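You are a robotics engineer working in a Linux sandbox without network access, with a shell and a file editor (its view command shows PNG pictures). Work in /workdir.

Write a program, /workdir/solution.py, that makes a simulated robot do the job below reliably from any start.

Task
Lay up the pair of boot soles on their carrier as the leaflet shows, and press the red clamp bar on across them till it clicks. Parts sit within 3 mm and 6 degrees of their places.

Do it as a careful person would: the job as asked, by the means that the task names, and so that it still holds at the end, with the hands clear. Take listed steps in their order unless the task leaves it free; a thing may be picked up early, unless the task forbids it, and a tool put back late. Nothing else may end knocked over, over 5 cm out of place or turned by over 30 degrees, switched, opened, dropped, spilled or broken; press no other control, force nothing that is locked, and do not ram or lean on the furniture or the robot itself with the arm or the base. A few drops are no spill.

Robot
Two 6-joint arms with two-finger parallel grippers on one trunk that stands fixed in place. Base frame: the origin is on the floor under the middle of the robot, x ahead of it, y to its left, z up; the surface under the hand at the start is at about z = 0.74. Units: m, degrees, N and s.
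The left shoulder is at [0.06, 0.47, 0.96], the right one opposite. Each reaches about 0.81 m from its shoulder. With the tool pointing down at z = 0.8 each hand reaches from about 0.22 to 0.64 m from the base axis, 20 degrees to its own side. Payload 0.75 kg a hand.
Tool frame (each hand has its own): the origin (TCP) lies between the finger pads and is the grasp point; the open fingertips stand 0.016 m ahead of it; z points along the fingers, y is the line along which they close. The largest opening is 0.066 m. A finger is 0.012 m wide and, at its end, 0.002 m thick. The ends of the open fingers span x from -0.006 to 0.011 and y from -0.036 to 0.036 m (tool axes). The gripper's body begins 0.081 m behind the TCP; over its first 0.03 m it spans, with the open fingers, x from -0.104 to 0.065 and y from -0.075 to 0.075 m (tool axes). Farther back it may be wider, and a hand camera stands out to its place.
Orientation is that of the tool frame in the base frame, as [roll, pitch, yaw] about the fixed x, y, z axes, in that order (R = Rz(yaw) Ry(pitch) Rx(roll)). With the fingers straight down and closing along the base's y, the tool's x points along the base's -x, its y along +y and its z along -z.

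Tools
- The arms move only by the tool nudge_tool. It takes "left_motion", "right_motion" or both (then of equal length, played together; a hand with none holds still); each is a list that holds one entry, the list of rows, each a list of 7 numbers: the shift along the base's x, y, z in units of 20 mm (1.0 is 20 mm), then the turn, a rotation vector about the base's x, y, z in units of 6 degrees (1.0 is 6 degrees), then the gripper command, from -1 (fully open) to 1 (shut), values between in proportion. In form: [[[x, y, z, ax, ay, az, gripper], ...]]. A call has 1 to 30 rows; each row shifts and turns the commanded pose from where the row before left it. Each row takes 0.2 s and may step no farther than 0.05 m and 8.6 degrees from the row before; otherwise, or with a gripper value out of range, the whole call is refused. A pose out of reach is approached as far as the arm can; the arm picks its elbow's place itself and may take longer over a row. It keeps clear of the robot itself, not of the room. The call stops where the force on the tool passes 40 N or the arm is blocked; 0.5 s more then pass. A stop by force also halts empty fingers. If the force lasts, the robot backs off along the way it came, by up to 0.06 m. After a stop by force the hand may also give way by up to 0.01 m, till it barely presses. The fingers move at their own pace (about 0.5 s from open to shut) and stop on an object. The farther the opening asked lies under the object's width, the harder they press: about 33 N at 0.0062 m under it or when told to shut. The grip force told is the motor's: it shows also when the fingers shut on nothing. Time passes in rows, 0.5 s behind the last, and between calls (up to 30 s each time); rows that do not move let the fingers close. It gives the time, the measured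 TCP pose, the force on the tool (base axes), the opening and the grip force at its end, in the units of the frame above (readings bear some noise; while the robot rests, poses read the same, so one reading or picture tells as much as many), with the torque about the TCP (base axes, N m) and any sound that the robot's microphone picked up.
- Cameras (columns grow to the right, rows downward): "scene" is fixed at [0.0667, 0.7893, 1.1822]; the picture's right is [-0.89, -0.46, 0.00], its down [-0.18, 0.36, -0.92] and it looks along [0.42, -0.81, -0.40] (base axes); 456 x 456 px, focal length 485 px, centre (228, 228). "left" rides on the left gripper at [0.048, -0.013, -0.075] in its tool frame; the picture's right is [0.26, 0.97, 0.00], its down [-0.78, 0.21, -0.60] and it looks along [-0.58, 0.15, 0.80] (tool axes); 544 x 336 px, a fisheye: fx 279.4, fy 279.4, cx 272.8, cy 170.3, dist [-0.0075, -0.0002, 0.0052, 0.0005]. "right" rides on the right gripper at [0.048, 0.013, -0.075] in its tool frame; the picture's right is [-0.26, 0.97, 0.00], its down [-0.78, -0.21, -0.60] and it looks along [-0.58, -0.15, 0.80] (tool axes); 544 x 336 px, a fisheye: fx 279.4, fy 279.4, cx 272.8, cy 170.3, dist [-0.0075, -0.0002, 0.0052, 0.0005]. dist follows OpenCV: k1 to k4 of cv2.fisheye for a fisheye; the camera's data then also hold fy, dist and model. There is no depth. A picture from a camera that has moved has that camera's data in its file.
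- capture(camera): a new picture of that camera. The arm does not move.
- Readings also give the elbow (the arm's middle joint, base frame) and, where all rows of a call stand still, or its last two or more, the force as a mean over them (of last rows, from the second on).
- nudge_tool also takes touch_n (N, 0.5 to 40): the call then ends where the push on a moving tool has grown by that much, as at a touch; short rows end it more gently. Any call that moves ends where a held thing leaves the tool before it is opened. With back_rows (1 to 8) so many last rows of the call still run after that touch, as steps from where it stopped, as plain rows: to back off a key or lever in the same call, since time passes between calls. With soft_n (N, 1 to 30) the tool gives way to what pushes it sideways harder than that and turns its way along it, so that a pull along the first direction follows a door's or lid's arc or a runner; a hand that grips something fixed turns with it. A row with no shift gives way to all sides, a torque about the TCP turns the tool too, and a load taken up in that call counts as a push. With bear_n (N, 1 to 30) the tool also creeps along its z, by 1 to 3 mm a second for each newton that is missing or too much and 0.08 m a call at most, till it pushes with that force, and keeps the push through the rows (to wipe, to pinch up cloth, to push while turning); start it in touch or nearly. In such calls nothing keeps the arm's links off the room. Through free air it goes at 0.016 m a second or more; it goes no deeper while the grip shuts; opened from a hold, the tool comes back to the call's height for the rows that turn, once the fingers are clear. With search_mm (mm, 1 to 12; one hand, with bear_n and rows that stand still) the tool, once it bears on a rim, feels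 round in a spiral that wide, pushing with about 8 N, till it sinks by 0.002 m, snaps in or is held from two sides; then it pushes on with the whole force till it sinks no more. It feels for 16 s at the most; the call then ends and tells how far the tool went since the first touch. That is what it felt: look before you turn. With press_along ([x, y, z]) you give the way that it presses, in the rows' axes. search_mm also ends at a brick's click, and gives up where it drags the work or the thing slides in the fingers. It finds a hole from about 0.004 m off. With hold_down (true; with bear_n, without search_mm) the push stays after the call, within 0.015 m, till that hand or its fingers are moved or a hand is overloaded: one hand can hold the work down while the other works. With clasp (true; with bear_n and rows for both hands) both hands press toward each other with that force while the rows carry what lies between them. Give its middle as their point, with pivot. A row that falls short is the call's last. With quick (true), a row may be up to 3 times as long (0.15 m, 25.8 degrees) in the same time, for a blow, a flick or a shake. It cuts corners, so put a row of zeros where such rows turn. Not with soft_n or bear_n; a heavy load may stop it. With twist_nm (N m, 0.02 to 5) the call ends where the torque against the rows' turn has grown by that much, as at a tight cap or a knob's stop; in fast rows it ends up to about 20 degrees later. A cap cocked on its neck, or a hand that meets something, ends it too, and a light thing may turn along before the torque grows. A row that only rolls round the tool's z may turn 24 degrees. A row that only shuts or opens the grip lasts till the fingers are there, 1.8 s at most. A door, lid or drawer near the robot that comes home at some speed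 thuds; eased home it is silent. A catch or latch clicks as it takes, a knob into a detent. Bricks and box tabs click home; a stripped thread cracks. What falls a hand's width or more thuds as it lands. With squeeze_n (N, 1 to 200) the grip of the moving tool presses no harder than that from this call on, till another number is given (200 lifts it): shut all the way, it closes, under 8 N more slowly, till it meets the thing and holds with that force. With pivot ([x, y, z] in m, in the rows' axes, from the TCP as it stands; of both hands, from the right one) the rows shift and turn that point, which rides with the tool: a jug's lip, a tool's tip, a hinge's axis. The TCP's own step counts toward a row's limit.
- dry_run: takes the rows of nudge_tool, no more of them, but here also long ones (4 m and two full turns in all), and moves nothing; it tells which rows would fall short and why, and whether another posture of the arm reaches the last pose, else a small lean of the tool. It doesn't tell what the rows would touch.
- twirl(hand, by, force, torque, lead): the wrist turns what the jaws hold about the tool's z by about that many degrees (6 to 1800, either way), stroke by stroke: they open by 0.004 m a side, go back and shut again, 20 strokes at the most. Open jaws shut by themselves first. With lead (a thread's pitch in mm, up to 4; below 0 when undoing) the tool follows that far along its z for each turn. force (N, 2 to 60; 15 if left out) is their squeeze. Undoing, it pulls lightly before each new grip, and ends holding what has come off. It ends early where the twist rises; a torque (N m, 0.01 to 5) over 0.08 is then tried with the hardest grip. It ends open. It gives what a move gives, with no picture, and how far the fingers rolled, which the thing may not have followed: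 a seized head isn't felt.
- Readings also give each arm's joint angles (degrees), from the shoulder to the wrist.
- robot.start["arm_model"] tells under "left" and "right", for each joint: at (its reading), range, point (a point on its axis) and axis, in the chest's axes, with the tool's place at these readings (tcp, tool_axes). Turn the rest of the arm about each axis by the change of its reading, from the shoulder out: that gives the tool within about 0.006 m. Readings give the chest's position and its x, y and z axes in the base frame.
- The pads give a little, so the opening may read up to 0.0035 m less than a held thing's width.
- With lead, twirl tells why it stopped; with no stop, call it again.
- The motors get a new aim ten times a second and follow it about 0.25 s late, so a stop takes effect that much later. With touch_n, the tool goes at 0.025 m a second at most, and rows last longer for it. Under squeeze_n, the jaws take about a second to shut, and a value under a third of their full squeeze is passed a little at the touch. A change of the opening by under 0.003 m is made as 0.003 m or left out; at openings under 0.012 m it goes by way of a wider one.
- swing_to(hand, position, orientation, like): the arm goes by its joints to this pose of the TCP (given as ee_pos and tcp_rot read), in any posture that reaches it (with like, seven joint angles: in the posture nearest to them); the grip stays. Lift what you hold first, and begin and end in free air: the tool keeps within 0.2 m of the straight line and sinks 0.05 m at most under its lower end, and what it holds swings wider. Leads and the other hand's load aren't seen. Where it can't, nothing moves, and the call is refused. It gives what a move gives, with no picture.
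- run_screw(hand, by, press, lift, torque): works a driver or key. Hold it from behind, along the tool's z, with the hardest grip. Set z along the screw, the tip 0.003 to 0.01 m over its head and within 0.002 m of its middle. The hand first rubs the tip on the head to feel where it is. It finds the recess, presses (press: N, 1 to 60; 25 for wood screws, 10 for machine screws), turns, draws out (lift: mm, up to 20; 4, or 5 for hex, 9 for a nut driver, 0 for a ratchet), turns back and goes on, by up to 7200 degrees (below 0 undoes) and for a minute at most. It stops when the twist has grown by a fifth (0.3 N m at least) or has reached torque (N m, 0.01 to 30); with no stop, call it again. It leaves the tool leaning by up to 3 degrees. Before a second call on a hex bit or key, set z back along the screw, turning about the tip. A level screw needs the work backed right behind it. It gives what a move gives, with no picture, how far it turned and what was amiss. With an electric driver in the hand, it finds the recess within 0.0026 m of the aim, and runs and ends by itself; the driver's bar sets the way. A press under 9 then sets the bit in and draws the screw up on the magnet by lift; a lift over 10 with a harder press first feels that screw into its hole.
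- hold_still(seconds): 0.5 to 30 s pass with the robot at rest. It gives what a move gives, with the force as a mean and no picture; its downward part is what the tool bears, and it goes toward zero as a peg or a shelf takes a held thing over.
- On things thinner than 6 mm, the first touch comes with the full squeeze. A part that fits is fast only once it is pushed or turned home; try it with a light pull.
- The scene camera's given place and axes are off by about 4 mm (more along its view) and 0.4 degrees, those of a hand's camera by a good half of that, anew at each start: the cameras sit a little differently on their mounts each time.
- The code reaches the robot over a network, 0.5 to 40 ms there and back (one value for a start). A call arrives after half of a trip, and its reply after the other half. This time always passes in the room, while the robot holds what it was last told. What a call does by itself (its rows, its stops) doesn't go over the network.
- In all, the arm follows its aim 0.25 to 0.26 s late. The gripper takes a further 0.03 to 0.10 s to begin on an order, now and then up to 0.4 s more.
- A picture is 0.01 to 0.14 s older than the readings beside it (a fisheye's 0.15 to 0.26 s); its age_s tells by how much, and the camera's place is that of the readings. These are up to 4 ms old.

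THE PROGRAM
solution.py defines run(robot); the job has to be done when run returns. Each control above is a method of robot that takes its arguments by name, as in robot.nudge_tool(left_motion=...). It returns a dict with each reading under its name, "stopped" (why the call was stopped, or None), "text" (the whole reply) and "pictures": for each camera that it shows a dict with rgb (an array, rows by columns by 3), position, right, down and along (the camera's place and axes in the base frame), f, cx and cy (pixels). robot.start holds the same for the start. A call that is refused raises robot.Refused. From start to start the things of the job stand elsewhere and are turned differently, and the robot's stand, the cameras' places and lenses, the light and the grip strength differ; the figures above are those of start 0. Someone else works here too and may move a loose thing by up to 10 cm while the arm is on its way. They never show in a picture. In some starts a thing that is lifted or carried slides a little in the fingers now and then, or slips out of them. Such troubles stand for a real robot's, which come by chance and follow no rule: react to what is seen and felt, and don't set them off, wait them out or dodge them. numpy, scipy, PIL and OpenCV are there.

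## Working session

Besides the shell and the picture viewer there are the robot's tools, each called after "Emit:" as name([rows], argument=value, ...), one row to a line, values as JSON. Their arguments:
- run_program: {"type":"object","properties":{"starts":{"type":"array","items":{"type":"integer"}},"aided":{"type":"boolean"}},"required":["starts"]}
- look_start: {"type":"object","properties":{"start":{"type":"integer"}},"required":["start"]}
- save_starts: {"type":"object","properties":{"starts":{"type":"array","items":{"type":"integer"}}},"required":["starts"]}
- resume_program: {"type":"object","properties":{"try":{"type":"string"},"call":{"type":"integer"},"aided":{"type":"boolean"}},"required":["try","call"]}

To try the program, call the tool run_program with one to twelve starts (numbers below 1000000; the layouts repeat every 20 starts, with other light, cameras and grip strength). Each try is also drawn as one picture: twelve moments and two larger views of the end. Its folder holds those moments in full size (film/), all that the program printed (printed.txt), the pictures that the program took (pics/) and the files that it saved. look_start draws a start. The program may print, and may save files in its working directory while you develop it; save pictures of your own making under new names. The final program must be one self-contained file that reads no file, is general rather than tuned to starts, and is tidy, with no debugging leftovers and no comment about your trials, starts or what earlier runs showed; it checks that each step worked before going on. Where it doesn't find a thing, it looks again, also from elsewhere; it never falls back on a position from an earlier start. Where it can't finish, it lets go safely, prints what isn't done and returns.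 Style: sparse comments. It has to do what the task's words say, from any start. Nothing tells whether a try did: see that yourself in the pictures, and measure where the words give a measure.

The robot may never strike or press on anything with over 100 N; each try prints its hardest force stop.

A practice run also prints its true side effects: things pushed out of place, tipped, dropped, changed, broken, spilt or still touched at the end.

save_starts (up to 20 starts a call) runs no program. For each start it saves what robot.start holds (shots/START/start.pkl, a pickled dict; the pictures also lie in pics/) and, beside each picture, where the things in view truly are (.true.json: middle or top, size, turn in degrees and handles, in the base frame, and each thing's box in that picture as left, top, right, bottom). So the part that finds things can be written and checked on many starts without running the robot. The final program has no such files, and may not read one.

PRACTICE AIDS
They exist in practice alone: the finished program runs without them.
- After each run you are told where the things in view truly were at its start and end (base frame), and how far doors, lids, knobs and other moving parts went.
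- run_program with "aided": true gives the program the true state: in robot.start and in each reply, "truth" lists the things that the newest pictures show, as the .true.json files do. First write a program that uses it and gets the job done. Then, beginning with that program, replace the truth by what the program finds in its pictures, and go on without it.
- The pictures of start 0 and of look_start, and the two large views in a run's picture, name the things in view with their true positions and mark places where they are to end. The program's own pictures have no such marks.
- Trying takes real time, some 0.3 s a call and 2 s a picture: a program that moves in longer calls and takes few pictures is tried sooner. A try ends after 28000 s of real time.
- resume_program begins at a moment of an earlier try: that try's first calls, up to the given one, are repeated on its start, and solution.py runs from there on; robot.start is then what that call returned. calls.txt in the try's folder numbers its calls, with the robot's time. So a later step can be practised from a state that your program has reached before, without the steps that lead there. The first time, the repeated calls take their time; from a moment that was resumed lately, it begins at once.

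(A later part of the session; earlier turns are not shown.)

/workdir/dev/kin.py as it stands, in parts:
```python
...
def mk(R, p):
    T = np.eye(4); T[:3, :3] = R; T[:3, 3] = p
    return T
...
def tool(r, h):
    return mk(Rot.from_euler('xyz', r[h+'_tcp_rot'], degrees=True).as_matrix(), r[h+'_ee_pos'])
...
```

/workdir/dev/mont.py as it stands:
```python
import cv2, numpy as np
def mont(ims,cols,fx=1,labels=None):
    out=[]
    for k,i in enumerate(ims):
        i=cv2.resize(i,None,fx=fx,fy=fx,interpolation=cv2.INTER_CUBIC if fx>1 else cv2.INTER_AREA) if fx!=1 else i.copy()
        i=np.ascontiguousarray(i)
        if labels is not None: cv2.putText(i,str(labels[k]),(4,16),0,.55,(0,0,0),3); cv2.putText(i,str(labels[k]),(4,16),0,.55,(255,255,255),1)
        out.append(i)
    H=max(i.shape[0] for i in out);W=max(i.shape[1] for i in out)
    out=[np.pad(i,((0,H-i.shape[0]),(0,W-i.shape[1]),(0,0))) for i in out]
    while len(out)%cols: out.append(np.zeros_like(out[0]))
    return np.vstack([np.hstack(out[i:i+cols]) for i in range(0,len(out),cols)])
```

View /workdir/v/a.png

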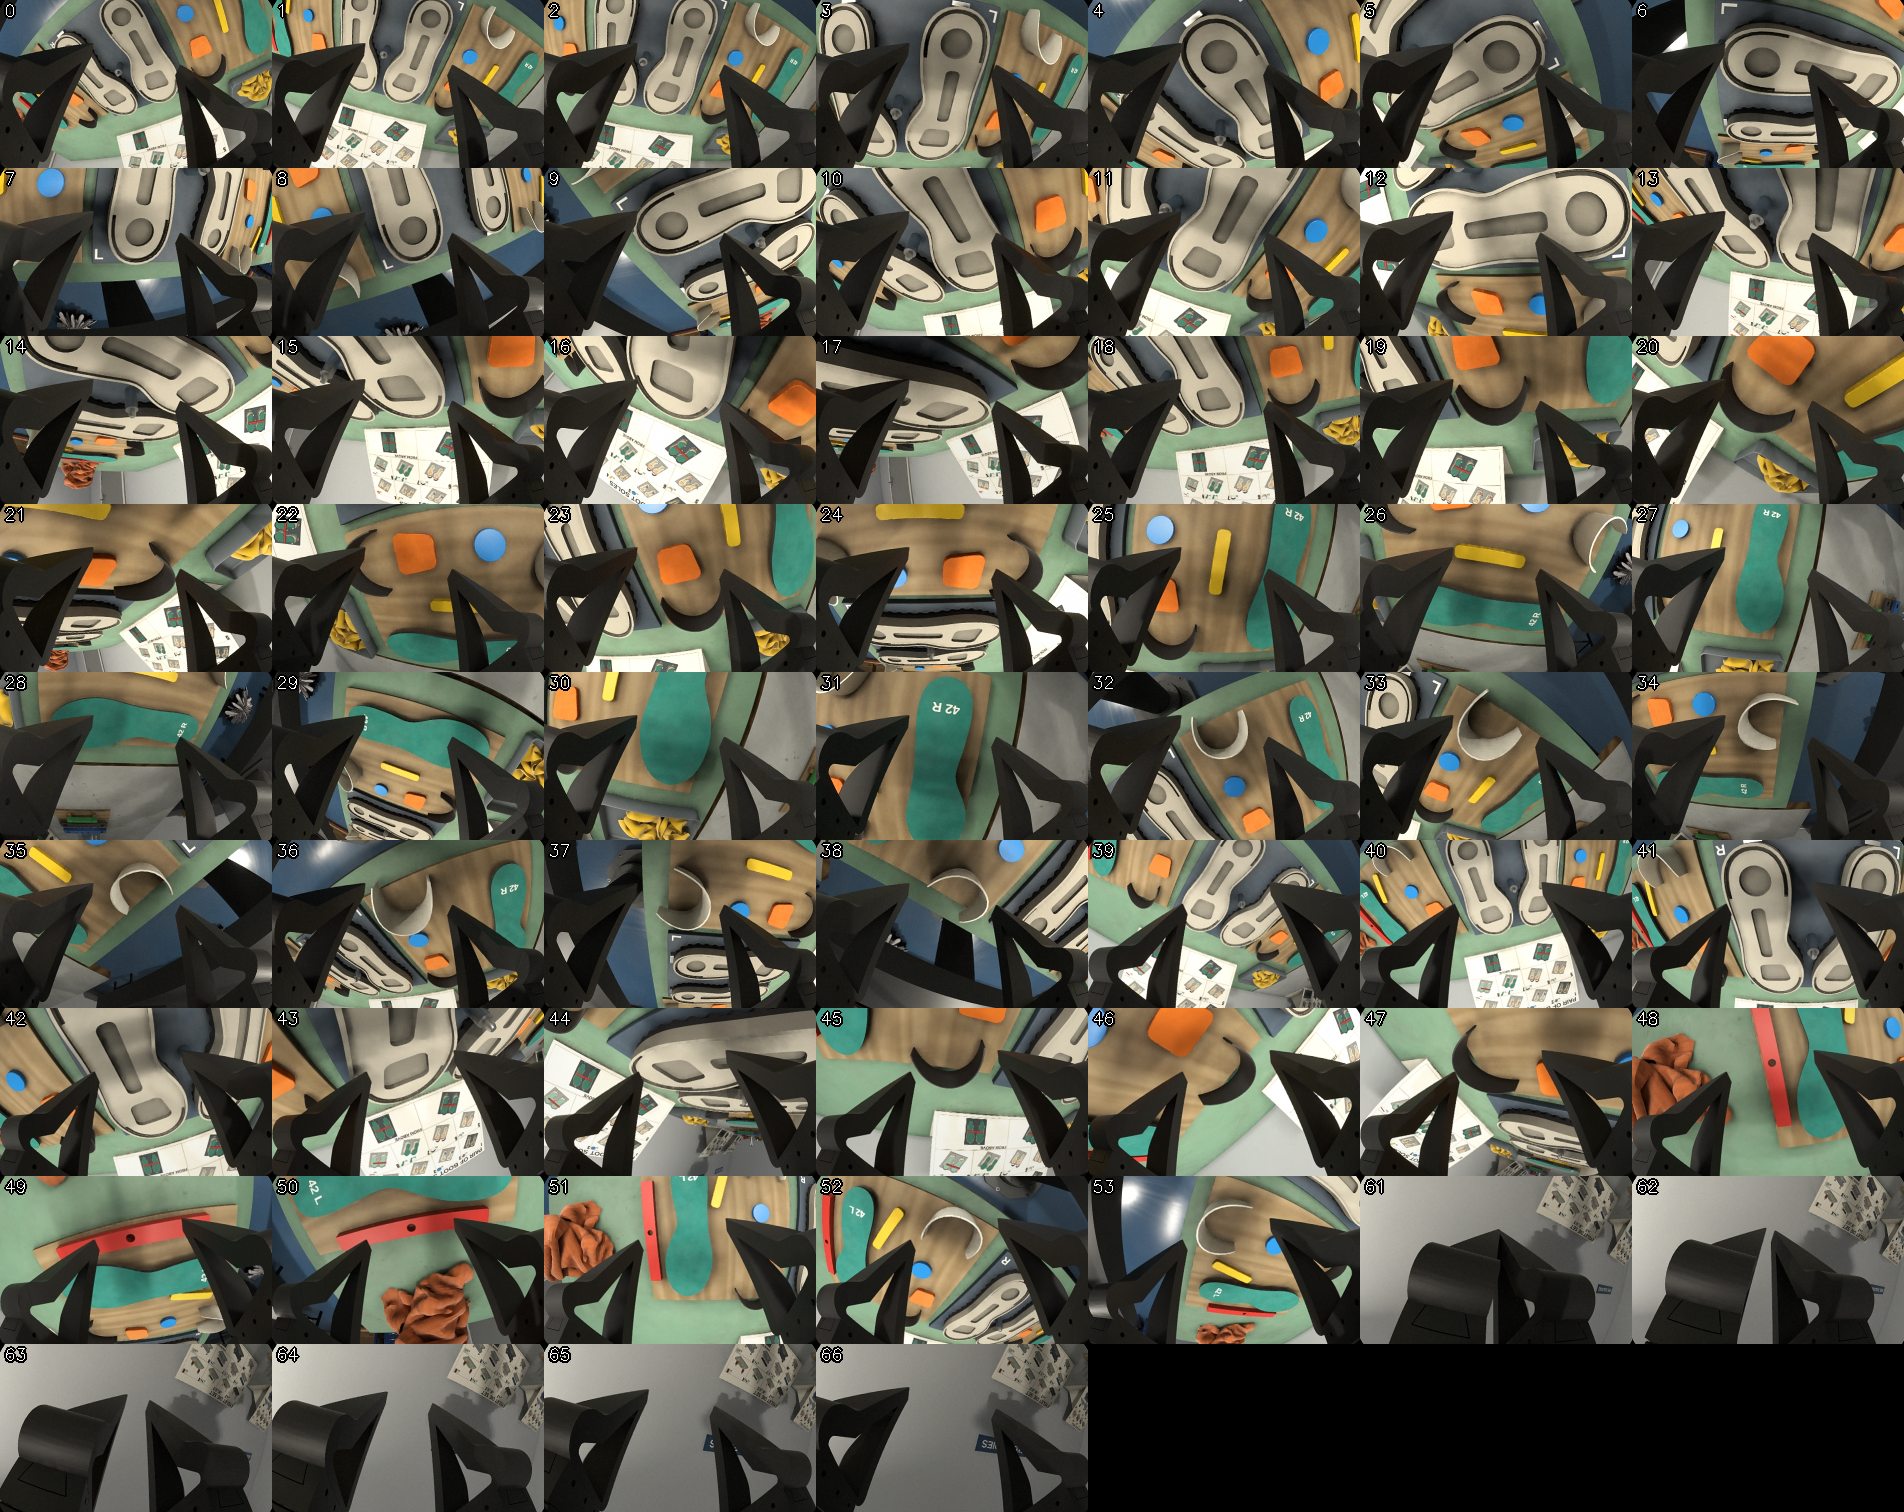

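View /workdir/v/b.png

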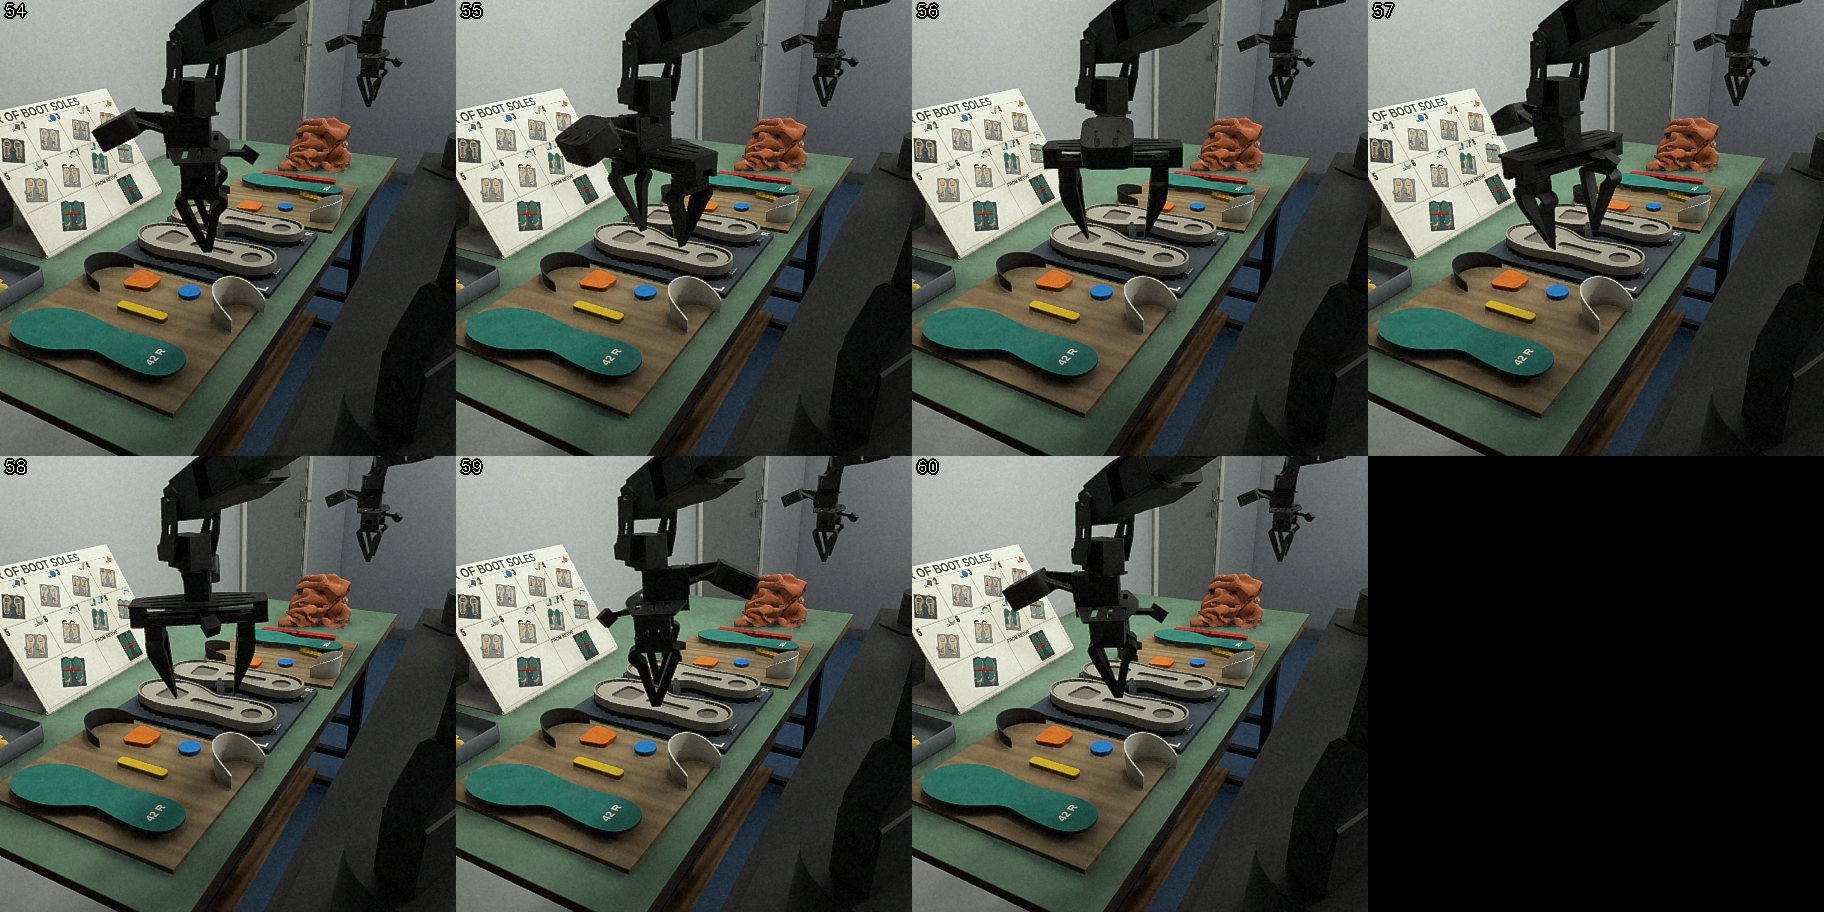

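```bash
cd /workdir && cat > dev/cam0.py <<'EOF'
import cv2, pickle, numpy as np
from scipy.spatial.transform import Rotation as Rot
exec(open('/workdir/dev/kin.py').read()); exec(open('/workdir/dev/mont.py').read())
np.set_printoptions(precision=4,suppress=True,linewidth=170)
def campose(p):
    u,_,v=np.linalg.svd(np.array([p['right'],p['down'],p['along']]).T)
    return mk(u@v,p['position'])
def proj(p,T,X):
    c=(X-T[:3,3])@T[:3,:3]
    if 'dist' not in p: return c[...,:2]/c[...,2:]*p['f']+[p['cx'],p['cy']]
    r=np.hypot(c[...,0],c[...,1])+1e-12; t=np.arctan2(r,c[...,2]); k=p['dist']; t2=t*t
    td=t*(1+t2*(k[0]+t2*(k[1]+t2*(k[2]+t2*k[3]))))
    return c[...,:2]*(td/r)[...,None]*[p['f'],p['fy']]+[p['cx'],p['cy']]
def rays(p,uv):
    x=(np.array(uv,float)-[p['cx'],p['cy']])/p['f']
    if 'dist' not in p: return np.concatenate([x,np.ones_like(x[...,:1])],-1)
    td=np.linalg.norm(x,axis=-1)+1e-12; t=td.copy(); k=p['dist']
    for _ in range(5): t2=t*t; t=td/(1+t2*(k[0]+t2*(k[1]+t2*(k[2]+t2*k[3]))))
    return np.concatenate([x*(np.sin(t)/td)[...,None],np.cos(t)[...,None]],-1)
def onplane(p,T,uv,z):
    d=rays(p,uv)@T[:3,:3].T
    return T[:3,3]+d*((z-T[2,3])/d[...,2])[...,None]
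def rect(p,T,z,xr,yr,res,grid=0.01,org=(0,0)):
    # columns = x, rows = -y
    xs=np.arange(xr[0],xr[1],res); ys=np.arange(yr[1],yr[0],-res)
    X=np.stack([*np.meshgrid(xs+org[0],ys+org[1]),np.full((len(ys),len(xs)),z)],-1)
    uv=proj(p,T,X).astype(np.float32)
    im=cv2.remap(np.ascontiguousarray(p['rgb'][...,::-1]),uv[...,0],uv[...,1],cv2.INTER_CUBIC)
    if grid:
        for x in np.arange(np.ceil(xr[0]/grid)*grid,xr[1],grid):
            for y in np.arange(np.ceil(yr[0]/grid)*grid,yr[1],grid):
                cv2.circle(im,(int(round((x-xr[0])/res)),int(round((yr[1]-y)/res))),1,(0,0,255),-1)
            if round(x/grid)%2==0: cv2.putText(im,f'{x*1000:.0f}',(int((x-xr[0])/res)-10,12),0,.4,(0,255,255))
        for y in np.arange(np.ceil(yr[0]/grid)*grid,yr[1],grid): cv2.putText(im,f'{y*1000:.0f}',(0,int((yr[1]-y)/res)+4),0,.4,(0,255,255))
    return im
def caps(run): return [l for l in pickle.load(open(f'/workdir/runs/{run}/log.pkl','rb')) if l[0]=='cap']
EOF
python3 -c "
exec(open('dev/cam0.py').read())
L=caps('004_start0')
for i in [0,1,5,40]:
    p=L[i][2]; print(np.linalg.inv(tool(L[i][3],L[i][1]))@campose(p))
ims=[rect(L[i][2],campose(L[i][2]),0.775,(-.2,.2),(-.16,.16),0.00045,org=(.488,0)) for i in [2,3,6,12]]
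cv2.imwrite('v/a.png',mont(ims,2))
"
```

```text
[[ 0.2578 -0.7755 -0.5763  0.048 ]
 [ 0.9662  0.2079  0.1526 -0.0127]
 [ 0.0015 -0.5962  0.8028 -0.0741]
 [ 0.      0.      0.      1.    ]]
[[ 0.2578 -0.7756 -0.5761  0.048 ]
 [ 0.9662  0.2069  0.1538 -0.0125]
 [-0.0001 -0.5963  0.8027 -0.0744]
 [ 0.      0.      0.      1.    ]]
[[ 0.2575 -0.7759 -0.5759  0.0481]
 [ 0.9663  0.2063  0.1542 -0.0122]
 [-0.0008 -0.5962  0.8028 -0.0743]
 [ 0.      0.      0.      1.    ]]
[[-0.2544 -0.7769 -0.5759  0.0477]
 [ 0.9671 -0.2043 -0.1516  0.013 ]
 [ 0.0002 -0.5956  0.8033 -0.0752]
 [ 0.      0.      0.      1.    ]]
```

View /workdir/v/a.png

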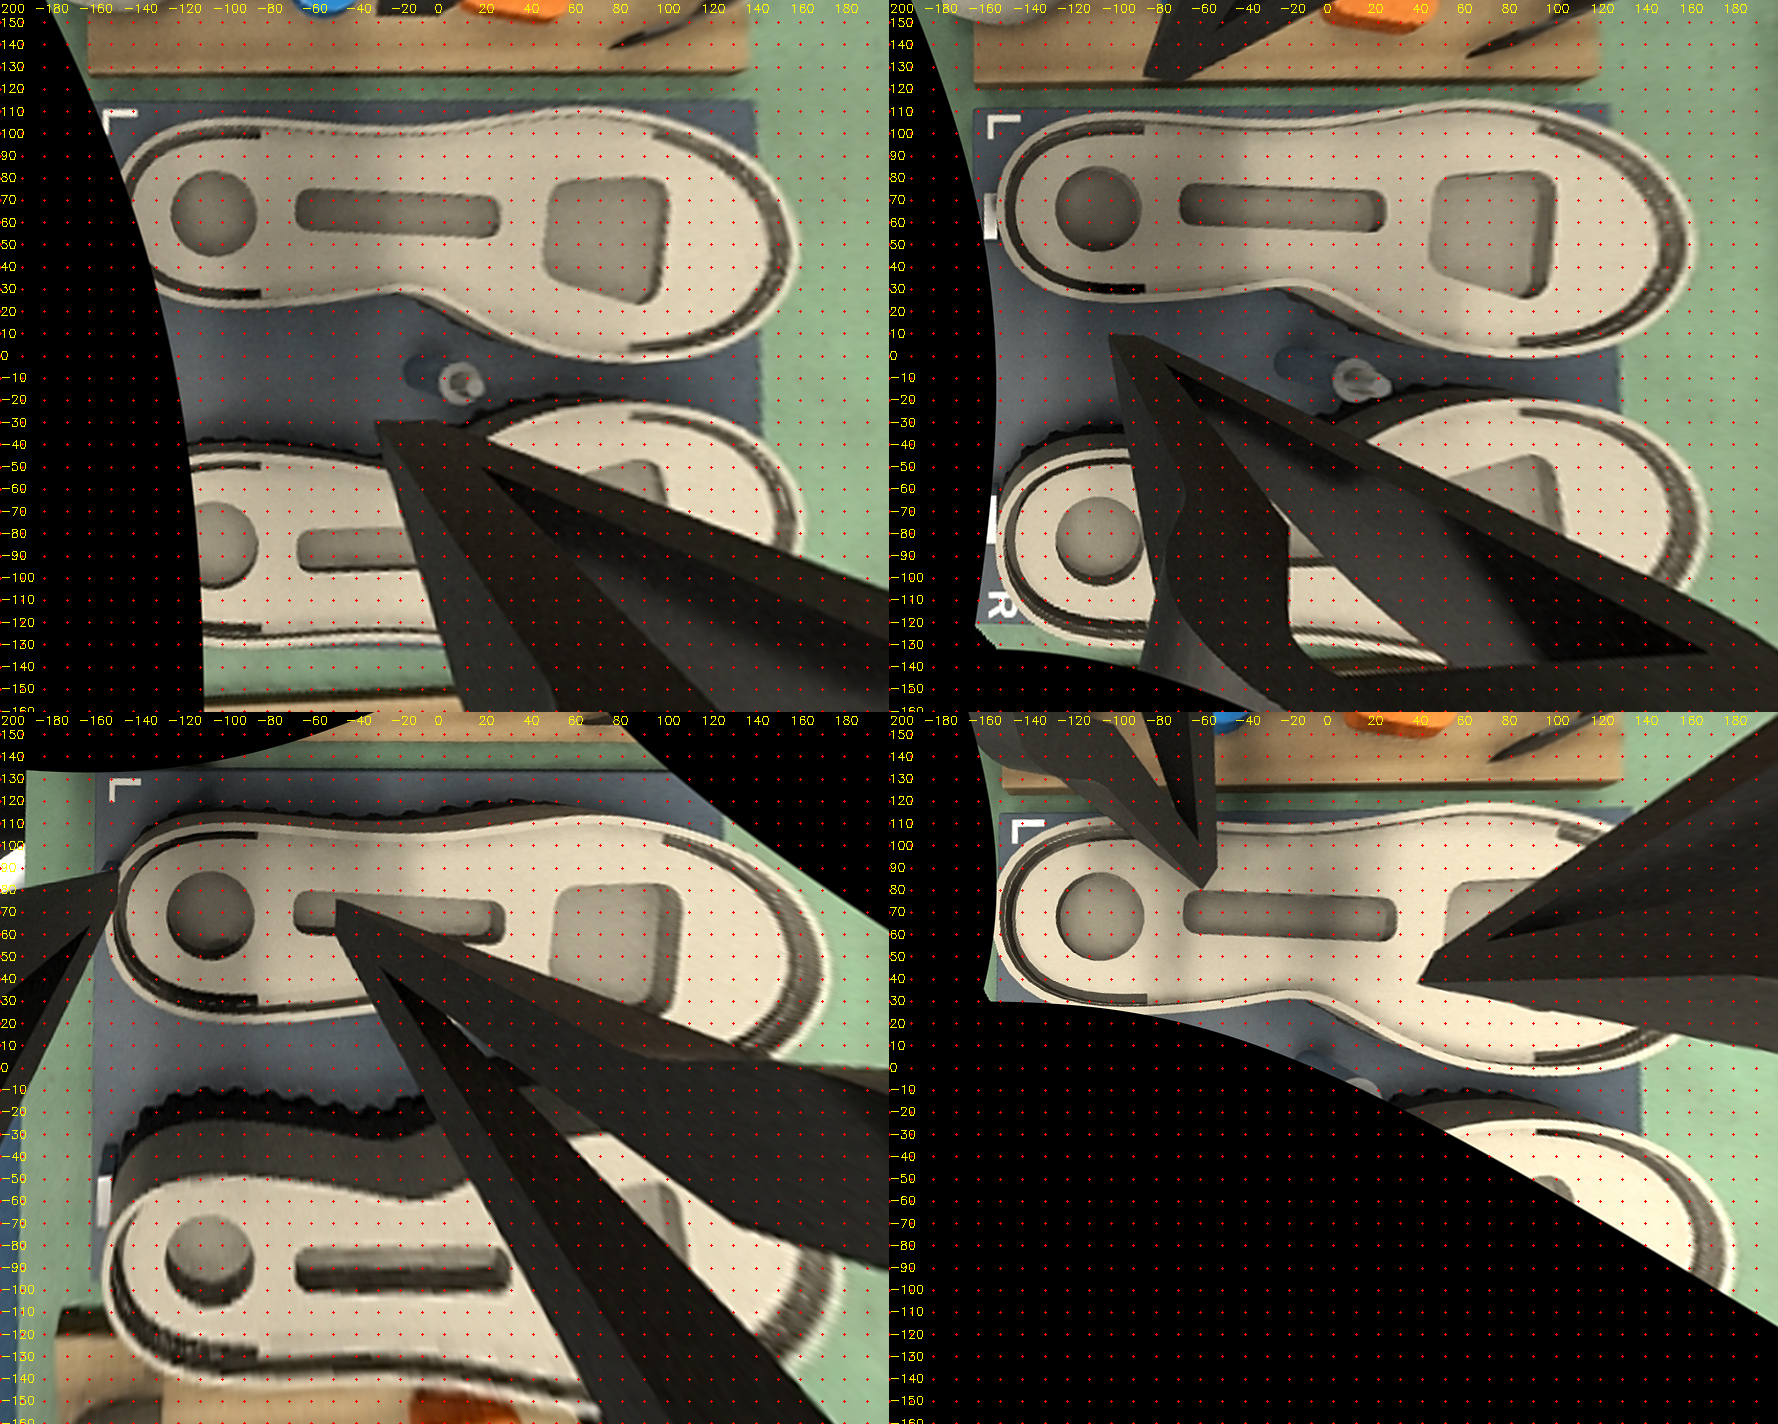

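```bash
cd /workdir && cat > dev/fitlib.py <<'EOF'
exec(open('/workdir/dev/cam0.py').read())
from scipy.interpolate import CubicSpline
from scipy.ndimage import map_coordinates, gaussian_filter1d
def resample(P,step,closed):
    if closed: P=np.vstack([P,P[:1]])
    s=np.r_[0,np.cumsum(np.linalg.norm(np.diff(P,axis=0),axis=1))]
    n=step if isinstance(step,int) else int(s[-1]/step)
    t=np.linspace(0,s[-1],n,endpoint=not closed)
    return np.stack([np.interp(t,s,P[:,k]) for k in range(P.shape[1])],1)
def spline(C,n,closed):
    C=np.array(C,float)
    if closed: C=np.vstack([C,C[:1]])
    s=np.r_[0,np.cumsum(np.linalg.norm(np.diff(C,axis=0),axis=1))]
    return CubicSpline(s,C,bc_type='periodic' if closed else 'not-a-knot')(np.linspace(0,s[-1],n,endpoint=not closed))
def rounded(V,r,n):
    V=np.array(V,float); out=[]
    for i in range(len(V)):
        a,b,c=V[i-1],V[i],V[(i+1)%len(V)]
        u=(a-b)/np.linalg.norm(a-b); v=(c-b)/np.linalg.norm(c-b); h=np.arccos(u@v)/2
        m=b+(u+v)/np.linalg.norm(u+v)*r/np.sin(h); p=b+u*r/np.tan(h)-m
        t=np.arctan2(p[1],p[0])+np.linspace(0,np.pi-2*h,12)
        out.append(m+r*np.c_[np.cos(t),np.sin(t)])
    return resample(np.vstack(out),n,True)
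def rot2(P,a,c): 
    a=np.radians(a); return P@np.array([[np.cos(a),np.sin(a)],[-np.sin(a),np.cos(a)]])+c
def normals2(P,closed):
    t=np.roll(P,-1,0)-np.roll(P,1,0) if closed else np.gradient(P,axis=0)
    t=t/np.linalg.norm(t,axis=1)[:,None]; return np.c_[t[:,1],-t[:,0]]
def step(T,d):
    return T@mk(Rot.from_rotvec(d[3:]).as_matrix(),d[:3])
def fingermask(L):
    out={}
    for h in ['left','right']:
        I=np.array([l[2]['rgb'].max(2) for l in L if l[1]==h and l[3][h+'_finger_gap']>0.064])
        out[h]=cv2.dilate((np.percentile(I,85,axis=0)<75).astype(np.uint8),np.ones((9,9)))>0
    return out
def profile(img,uv,n,R,ds=0.5):
    s=np.arange(-R,R+1e-6,ds); P=(uv[:,None]+n[:,None]*s[None,:,None]).astype(np.float32)
    return s,cv2.remap(img,P[...,0],P[...,1],cv2.INTER_CUBIC,borderMode=cv2.BORDER_REPLICATE)
def edge(img,uv,n,R,pol,thr=2.0):
    s,V=profile(img,uv,n,R+1.5)
    g=gaussian_filter1d(V,1.2,axis=1,order=1)*2
    if g.ndim==3: g=np.linalg.norm(g,axis=2)/1.7
    else: g=np.where(pol[:,None]==0,abs(g),g*pol[:,None])
    pk=np.zeros_like(g,bool); pk[:,1:-1]=(g[:,1:-1]>g[:,:-2])&(g[:,1:-1]>=g[:,2:])&(g[:,1:-1]>thr)
    sc=np.where(pk&(abs(s)<=R),np.sqrt(np.clip(g,0,None))*np.exp(-(s/R)**2*1.5),0)
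    k=sc.argmax(1).clip(1,len(s)-2); i=np.arange(len(k)); ok=sc[i,k]>0
    a,b,c=g[i,k-1],g[i,k],g[i,k+1]
    return s[k]+0.5*0.5*(a-c)/np.minimum(a-2*b+c,-1e-6)*ok, ok, b
def draw(p,T,X,fx=2,col=(0,0,255),im=None):
    if im is None: im=cv2.resize(np.ascontiguousarray(p['rgb'][...,::-1]),None,fx=fx,fy=fx,interpolation=cv2.INTER_CUBIC)
    for u in (proj(p,T,X)+.5)*fx-.5:
        if abs(u).max()<5000: cv2.circle(im,(int(u[0]*16),int(u[1]*16)),10,col,-1,cv2.LINE_AA,4)
    return im
EOF
cat > dev/fitcar.py <<'EOF'
exec(open('/workdir/dev/fitlib.py').read())
L=caps('004_start0'); FM=fingermask(L)
views=[0,1,2,3,4,5,6,7,8,9,10,11,12,13,14,15,16,18,39,40,41,42,43]
RIM=np.array([(-149,65.5),(-142,45),(-123,30),(-91,24),(-60,27),(-36,30),(-22,31),(-10,28),(3,23),(39,7),(76,0),(115,7),(145,27),(156,50),(153,63),(133,89),(99,107),(64,113),(30,110),(-1.5,105),(-37.5,105),(-87,108),(-118,103),(-140,88)],float)+[0,9]
HEEL=np.array([(-85,100),(-114,96),(-134,83),(-142,65.5),(-134,47),(-114,35),(-85,32)],float)+[0,9]
TOE=np.array([(84,8),(115,15),(138,30),(147,50),(140,70),(120,88),(92,101)],float)+[0,9]
rim0=spline(RIM,240,True); heel0=spline(HEEL,60,False); toe0=spline(TOE,60,False)
def basis(n,k,closed):
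    E=np.eye(k)
    if closed: return CubicSpline(np.linspace(0,1,k+1),np.vstack([E,E[:1]]),bc_type='periodic')(np.linspace(0,1,n,endpoint=False))
    return CubicSpline(np.linspace(0,1,k),E)(np.linspace(0,1,n))
Br,Bh=basis(240,60,True),basis(60,9,False)
P=dict(zf=[775.],zr=[780.],zp=[748.],circ=[-104,75,19.5],slot=[-20,74,-2,92,19.5,6],trap=[73,64,-6,54,44,60,8],rim=np.zeros(60),heel=np.zeros(9),toe=np.zeros(9),rimw=[3.],post=[3,8.,784.])
keys=list(P); sl={}; k=0
for a in keys: sl[a]=slice(k,k+len(P[a])); k+=len(P[a])
x=np.concatenate([np.array(P[a],float) for a in keys])
def curves(x):
    p={a:x[sl[a]] for a in keys}; t=np.linspace(0,2*np.pi,40,endpoint=False); C={}
    zf=p['zf'][0]
    C['circ']=(p['circ'][:2]+p['circ'][2]*np.c_[np.cos(t),np.sin(t)],zf,True,1)
    s=p['slot']; C['slot']=(rot2(rounded([(-s[3]/2,-s[4]/2),(s[3]/2,-s[4]/2),(s[3]/2,s[4]/2),(-s[3]/2,s[4]/2)],s[5],80),s[2],s[:2]),zf,True,1)
    s=p['trap']; C['trap']=(rot2(rounded([(-s[3]/2,-s[4]/2),(s[3]/2,-s[5]/2),(s[3]/2,s[5]/2),(-s[3]/2,s[4]/2)],s[6],70),s[2],s[:2]),zf,True,1)
    rim=rim0+normals2(rim0,True)*(Br@p['rim'])[:,None]
    C['rim']=(rim,p['zr'][0],True,-1)
    C['rimin']=(rim-normals2(rim,True)*p['rimw'][0],p['zr'][0],True,1)
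    C['heel']=(heel0+normals2(heel0,False)*(Bh@p['heel'])[:,None],zf,False,-1)
    C['toe']=(toe0+normals2(toe0,False)*(Bh@p['toe'])[:,None],zf,False,-1)
    return p,C
def model(x,full=True):
    p,C=curves(x); X=[];N=[];pol=[];nm=[]
    for m in (1,-1):
        for a,(Q,z,cl,po) in C.items():
            n=normals2(Q,cl); X.append(np.c_[Q*[1,m],np.full(len(Q),z)]); N.append(np.c_[n*[1,m],np.zeros(len(Q))]); pol+=[po]*len(Q); nm+=[a]*len(Q)
    Q=rounded([(-165,-135),(165,-135),(165,135),(-165,135)],1,200); X.append(np.c_[Q,np.full(200,p['zp'][0])]); N.append(np.c_[normals2(Q,True),np.zeros(200)]); pol+=[0]*200; nm+=['plate']*200
    t=np.linspace(0,2*np.pi,20,endpoint=False); n=np.c_[np.cos(t),np.sin(t)]
    X.append(np.c_[n*p['post'][1]+[p['post'][0],0],np.full(20,p['post'][2])]); N.append(np.c_[n,np.zeros(20)]); pol+=[-1]*20; nm+=['post']*20
    return np.vstack(X)/1000+[.488,0,0],np.vstack(N),np.array(pol),np.array(nm)
def visible(x,X,N,nm,T):
    p,C=curves(x); c=T[:3,3]; ok=np.ones(len(X),bool); zr=p['zr'][0]/1000
    up=X+(c-X)*((zr-X[:,2])/(c[2]-X[:,2]))[:,None]; up=(up[:,:2]-[.488,0])*1000; up[:,1]=abs(up[:,1])
    rin=C['rimin'][0].astype(np.float32); ro=C['rim'][0].astype(np.float32)
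    facing=((c-X)*N).sum(1)/(c[2]-X[:,2])
    for i in np.where((nm=='heel')|(nm=='toe'))[0]: ok[i]=cv2.pointPolygonTest(rin,tuple(up[i]),True)>1.2
    for i in np.where(nm=='plate')[0]:
        lo=(X[i,:2]-[.488,0])*1000; lo[1]=abs(lo[1])
        ok[i]=min(-cv2.pointPolygonTest(ro,tuple(up[i]*a+lo*(1-a)),True) for a in (1,.5))>4 and facing[i]<0
    ok&=~((nm=='rimin')&(facing>-0.25))
    return ok
def measure(v,T,x,R,use):
    l=L[v]; p=l[2]; X,N,pol,nm=model(x)
    uv=proj(p,T,X); t=proj(p,T,X+np.c_[-N[:,1],N[:,0],N[:,2]]*1e-4)-uv; o=proj(p,T,X+N*1e-4)-uv
    n=np.c_[t[:,1],-t[:,0]]; n/=np.linalg.norm(n,axis=1)[:,None]; n*=np.sign((n*o).sum(1))[:,None]
    ok=(uv>4).all(1)&(uv<[539,331]).all(1)&np.isin(nm,use)&visible(x,X,N,nm,T)&((n*o).sum(1)*10>0.55)
    ui=uv.round().astype(int).clip(0,[543,335]); ok&=~FM[l[1]][ui[:,1],ui[:,0]]
    img=p['rgb'].astype(np.float32)
    d,f,g=edge(img.mean(2),uv,n,R,pol); d2,f2,g2=edge(img,uv,n,R,pol,4)
    d=np.where(pol==0,d2,d); f=np.where(pol==0,f2,f)
    i=np.where(ok&f)[0]; return i,uv[i]+n[i]*d[i,None],n[i],ok.sum()
def jac(p,T,X,n):
    u=proj(p,T,X); return np.stack([((proj(p,step(T,np.eye(6)[k]*1e-6),X)-u)*n).sum(1)/1e-6 for k in range(6)],1)
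if __name__=='__main__':
  Ts={}
  use=['circ','slot','trap','rim','heel','toe']
  for v in views:
    p=L[v][2]; T0=campose(p); X,N,pol,nm=model(x); best=None
    g=cv2.GaussianBlur(np.log(p['rgb'].mean(2).astype(np.float32)+20),(0,0),2.5); gx=cv2.Sobel(g,-1,1,0); gy=cv2.Sobel(g,-1,0,1); gx[FM[L[v][1]]]=0; gy[FM[L[v][1]]]=0
    s=np.isin(nm,use)
    for dx in np.arange(-.02,.021,.002):
      for dy in np.arange(-.02,.021,.002):
        T=T0.copy(); T[:2,3]+=[dx,dy]; uv=proj(p,T,X[s]); n=proj(p,T,X[s]+N[s]*1e-4)-uv; n/=np.linalg.norm(n,axis=1)[:,None]
        u=uv.round().astype(int); k=(u>=0).all(1)&(u<[544,336]).all(1); u=u[k]
        sc=np.tanh((gx[u[:,1],u[:,0]]*n[k,0]+gy[u[:,1],u[:,0]]*n[k,1])*pol[s][k]/.3).sum()
        if best is None or sc>best[0]: best=(sc,T)
    T=best[1]
    for R in [10,8,8,6,6,4,4,4]:
        i,uv,n,tot=measure(v,T,x,R,use); r=((uv-proj(p,T,X[i]))*n).sum(1); J=jac(p,T,X[i],n); w=1/(1+(r/(R/3))**2)
        T=step(T,np.linalg.solve((J.T*w)@J+np.diag([1e4]*3+[1e3]*3),(J.T*w)@r))
    Ts[v]=T; print(v,len(i),tot,np.median(abs(r)).round(2))
  for it,R in enumerate([5,5,4,4,3,3,3,2,2,2,2]):
    if it>=3: use=['circ','slot','trap','rim','heel','toe','plate','rimin','post']
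    nx=len(x); H=np.zeros((nx+6*len(views),)*2); b=np.zeros(len(H)); X,N,pol,nm=model(x)
    dX=np.stack([(model(x+np.eye(nx)[k]*1e-3)[0]-X)/1e-3 for k in range(nx)],-1); rs=[];nms=[]
    for a,v in enumerate(views):
        p=L[v][2];T=Ts[v]; i,uv,n,tot=measure(v,T,x,R if it not in(3,4) else R,use)
        if it in(3,4,5):
            i2,uv2,n2,_=measure(v,T,x,12,['plate','post']); k=~np.isin(nm[i],['plate','post']); i=np.r_[i[k],i2]; uv=np.vstack([uv[k],uv2]); n=np.vstack([n[k],n2])
        u=proj(p,T,X[i]); r=((uv-u)*n).sum(1); G=np.stack([((proj(p,T,X[i]+np.eye(3)[k]*1e-6)-u)*n).sum(1)/1e-6 for k in range(3)],1)
        J=np.hstack([np.einsum('ij,ijk->ik',G,dX[i]),jac(p,T,X[i],n)]); w=1/(1+(r/(R/4))**2)
        idx=np.r_[:nx,nx+6*a:nx+6*a+6]; H[np.ix_(idx,idx)]+=(J.T*w)@J; b[idx]+=(J.T*w)@r; rs.append(r); nms.append(nm[i])
    H+=np.diag(np.r_[np.full(nx,1.),np.tile([1e3]*3+[1e2]*3,len(views))]); H[2,2]+=1e9
    d=np.linalg.solve(H,b); x=x+d[:nx]
    for a,v in enumerate(views): Ts[v]=step(Ts[v],d[nx+6*a:nx+6*a+6])
    rs=np.concatenate(rs); nms=np.concatenate(nms); print(it,{a:(np.median(abs(rs[nms==a])).round(2).item()) for a in use})
  for a in keys: print(a,x[sl[a]].round(2))
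  pickle.dump((x,Ts),open('dev/car.pkl','wb'))
  for v in views:
    T0=campose(L[v][2]); print(v,((Ts[v][:3,3]-T0[:3,3])*1000).round(1),Rot.from_matrix(Ts[v][:3,:3]@T0[:3,:3].T).as_rotvec(degrees=True).round(2))
  X,N,pol,nm=model(x)
  cv2.imwrite('v/a.png',mont([draw(L[v][2],Ts[v],X[visible(x,X,N,nm,Ts[v])],1.7) for v in [3,6,12,14,16,41]],2))
EOF
time python3 dev/fitcar.py
```

```text
0 679 681 0.54
1 706 706 0.7
2 705 705 0.73
3 746 748 0.93
4 556 557 0.86
5 412 412 1.01
6 461 465 0.69
7 397 397 0.95
8 446 447 1.0
9 604 604 0.92
10 547 547 0.8
11 469 469 0.75
12 443 443 1.19
13 430 476 0.96
14 386 463 1.08
15 293 342 0.97
16 262 305 1.01
18 559 559 0.58
39 684 684 0.55
40 668 668 0.69
41 642 724 0.85
42 309 467 0.87
43 199 280 0.97
0 {'circ': 0.79, 'slot': 0.85, 'trap': 0.59, 'rim': 0.86, 'heel': 1.06, 'toe': 0.53}
1 {'circ': 0.18, 'slot': 0.25, 'trap': 0.25, 'rim': 0.36, 'heel': 0.31, 'toe': 0.24}
2 {'circ': 0.11, 'slot': 0.12, 'trap': 0.2, 'rim': 0.19, 'heel': 0.14, 'toe': 0.18}
3 {'circ': 0.11, 'slot': 0.12, 'trap': 0.18, 'rim': 0.15, 'heel': 0.12, 'toe': 0.17, 'plate': 1.58, 'rimin': 0.6, 'post': 1.44}
4 {'circ': 0.11, 'slot': 0.12, 'trap': 0.17, 'rim': 0.14, 'heel': 0.12, 'toe': 0.18, 'plate': 0.93, 'rimin': 0.16, 'post': 0.5}
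5 {'circ': 0.11, 'slot': 0.12, 'trap': 0.15, 'rim': 0.13, 'heel': 0.13, 'toe': 0.16, 'plate': 0.62, 'rimin': 0.14, 'post': 0.26}
6 {'circ': 0.11, 'slot': 0.12, 'trap': 0.15, 'rim': 0.13, 'heel': 0.12, 'toe': 0.15, 'plate': 0.31, 'rimin': 0.14, 'post': 0.22}
7 {'circ': 0.11, 'slot': 0.11, 'trap': 0.14, 'rim': 0.13, 'heel': 0.12, 'toe': 0.15, 'plate': 0.17, 'rimin': 0.14, 'post': 0.19}
8 {'circ': 0.1, 'slot': 0.11, 'trap': 0.13, 'rim': 0.12, 'heel': 0.12, 'toe': 0.14, 'plate': 0.15, 'rimin': 0.13, 'post': 0.18}
9 {'circ': 0.1, 'slot': 0.11, 'trap': 0.13, 'rim': 0.12, 'heel': 0.12, 'toe': 0.13, 'plate': 0.14, 'rimin': 0.13, 'post': 0.18}
10 {'circ': 0.1, 'slot': 0.11, 'trap': 0.12, 'rim': 0.12, 'heel': 0.12, 'toe': 0.13, 'plate': 0.13, 'rimin': 0.13, 'post': 0.17}
zf [775.35]
zr [779.3]
zp [748.]
circ [-103.99   73.95   19.5 ]
slot [-22.05  74.37  -2.34  91.17  19.21   6.8 ]
trap [69.36 64.27 -7.01 53.09 43.08 61.29 10.95]
rim [ 0.85  1.64  2.69  3.05  2.75  2.04  1.54  1.37  1.66  2.07  2.21  1.76  1.33  0.43  0.06  1.36  2.44  2.65  2.29  1.68  0.86  0.35  0.24  0.4   0.6   0.55 -0.16 -1.58
 -3.53 -5.89 -6.87 -5.97 -4.44 -2.94 -2.42 -2.28 -2.33 -2.25 -2.16 -1.86 -1.44 -1.05 -0.92 -0.98 -0.72 -0.45 -0.41 -0.73 -1.05 -1.43 -1.61 -1.57 -1.3  -0.78 -0.1   0.79
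  1.74  2.48  2.46  1.6 ]
heel [-1.32 -0.36  1.41  1.66 -0.52  1.65  2.12  1.24  0.81]
toe [-0.52  0.08 -1.2  -4.11 -6.36 -5.   -2.51 -1.98 -2.74]
rimw [3.57]
post [ -0.05   9.12 784.82]
0 [4.  3.5 0.2] [1.16 1.07 0.19]
1 [ 4.7  4.7 -0.6] [1.41 1.21 0.24]
2 [4.4 4.6 0.1] [1.19 1.02 0.21]
3 [4.9 3.7 0.9] [1.34 1.07 0.14]
4 [4.9 2.7 0.7] [1.29 1.15 0.18]
5 [ 4.2  4.8 -1.5] [1.35 1.22 0.15]
6 [ 4.   1.7 -0. ] [1.05 1.14 0.16]
7 [ 2.3  2.  -4. ] [0.78 1.64 0.1 ]
8 [ 2.3  2.9 -4.5] [1.03 1.53 0.11]
9 [ 3.3  1.7 -0.9] [0.99 1.34 0.11]
10 [4.2 2.6 0.1] [1.11 1.3  0.14]
11 [ 4.1  3.8 -0.6] [1.19 1.29 0.25]
12 [ 3.9  3.5 -3.9] [1.25 1.39 0.25]
13 [0.3 3.8 4.5] [2.35 1.6  0.05]
14 [ 8.6 20.8  2.8] [-1.16  3.23 -2.73]
15 [-2.1 13.8 10.6] [ 2.41  1.76 -0.99]
16 [-2.5 12.2  8.9] [ 2.    2.71 -0.3 ]
18 [4.2 2.6 0. ] [1.08 1.46 0.19]
39 [ 1.5  2.2 -3.5] [-1.73 -3.49  3.05]
40 [-2.4  0.9 -4.6] [-1.63 -3.81  3.01]
41 [1.1 4.1 0.7] [-1.2  -1.94  2.77]
42 [ 8.7 15.2 -2.2] [-1.58 -1.69 -0.87]
43 [-0.3 17.4 -7.6] [-0.73 -2.95 -1.17]
real	0m15.917s
user	0m22.614s
sys	0m0.207s
```

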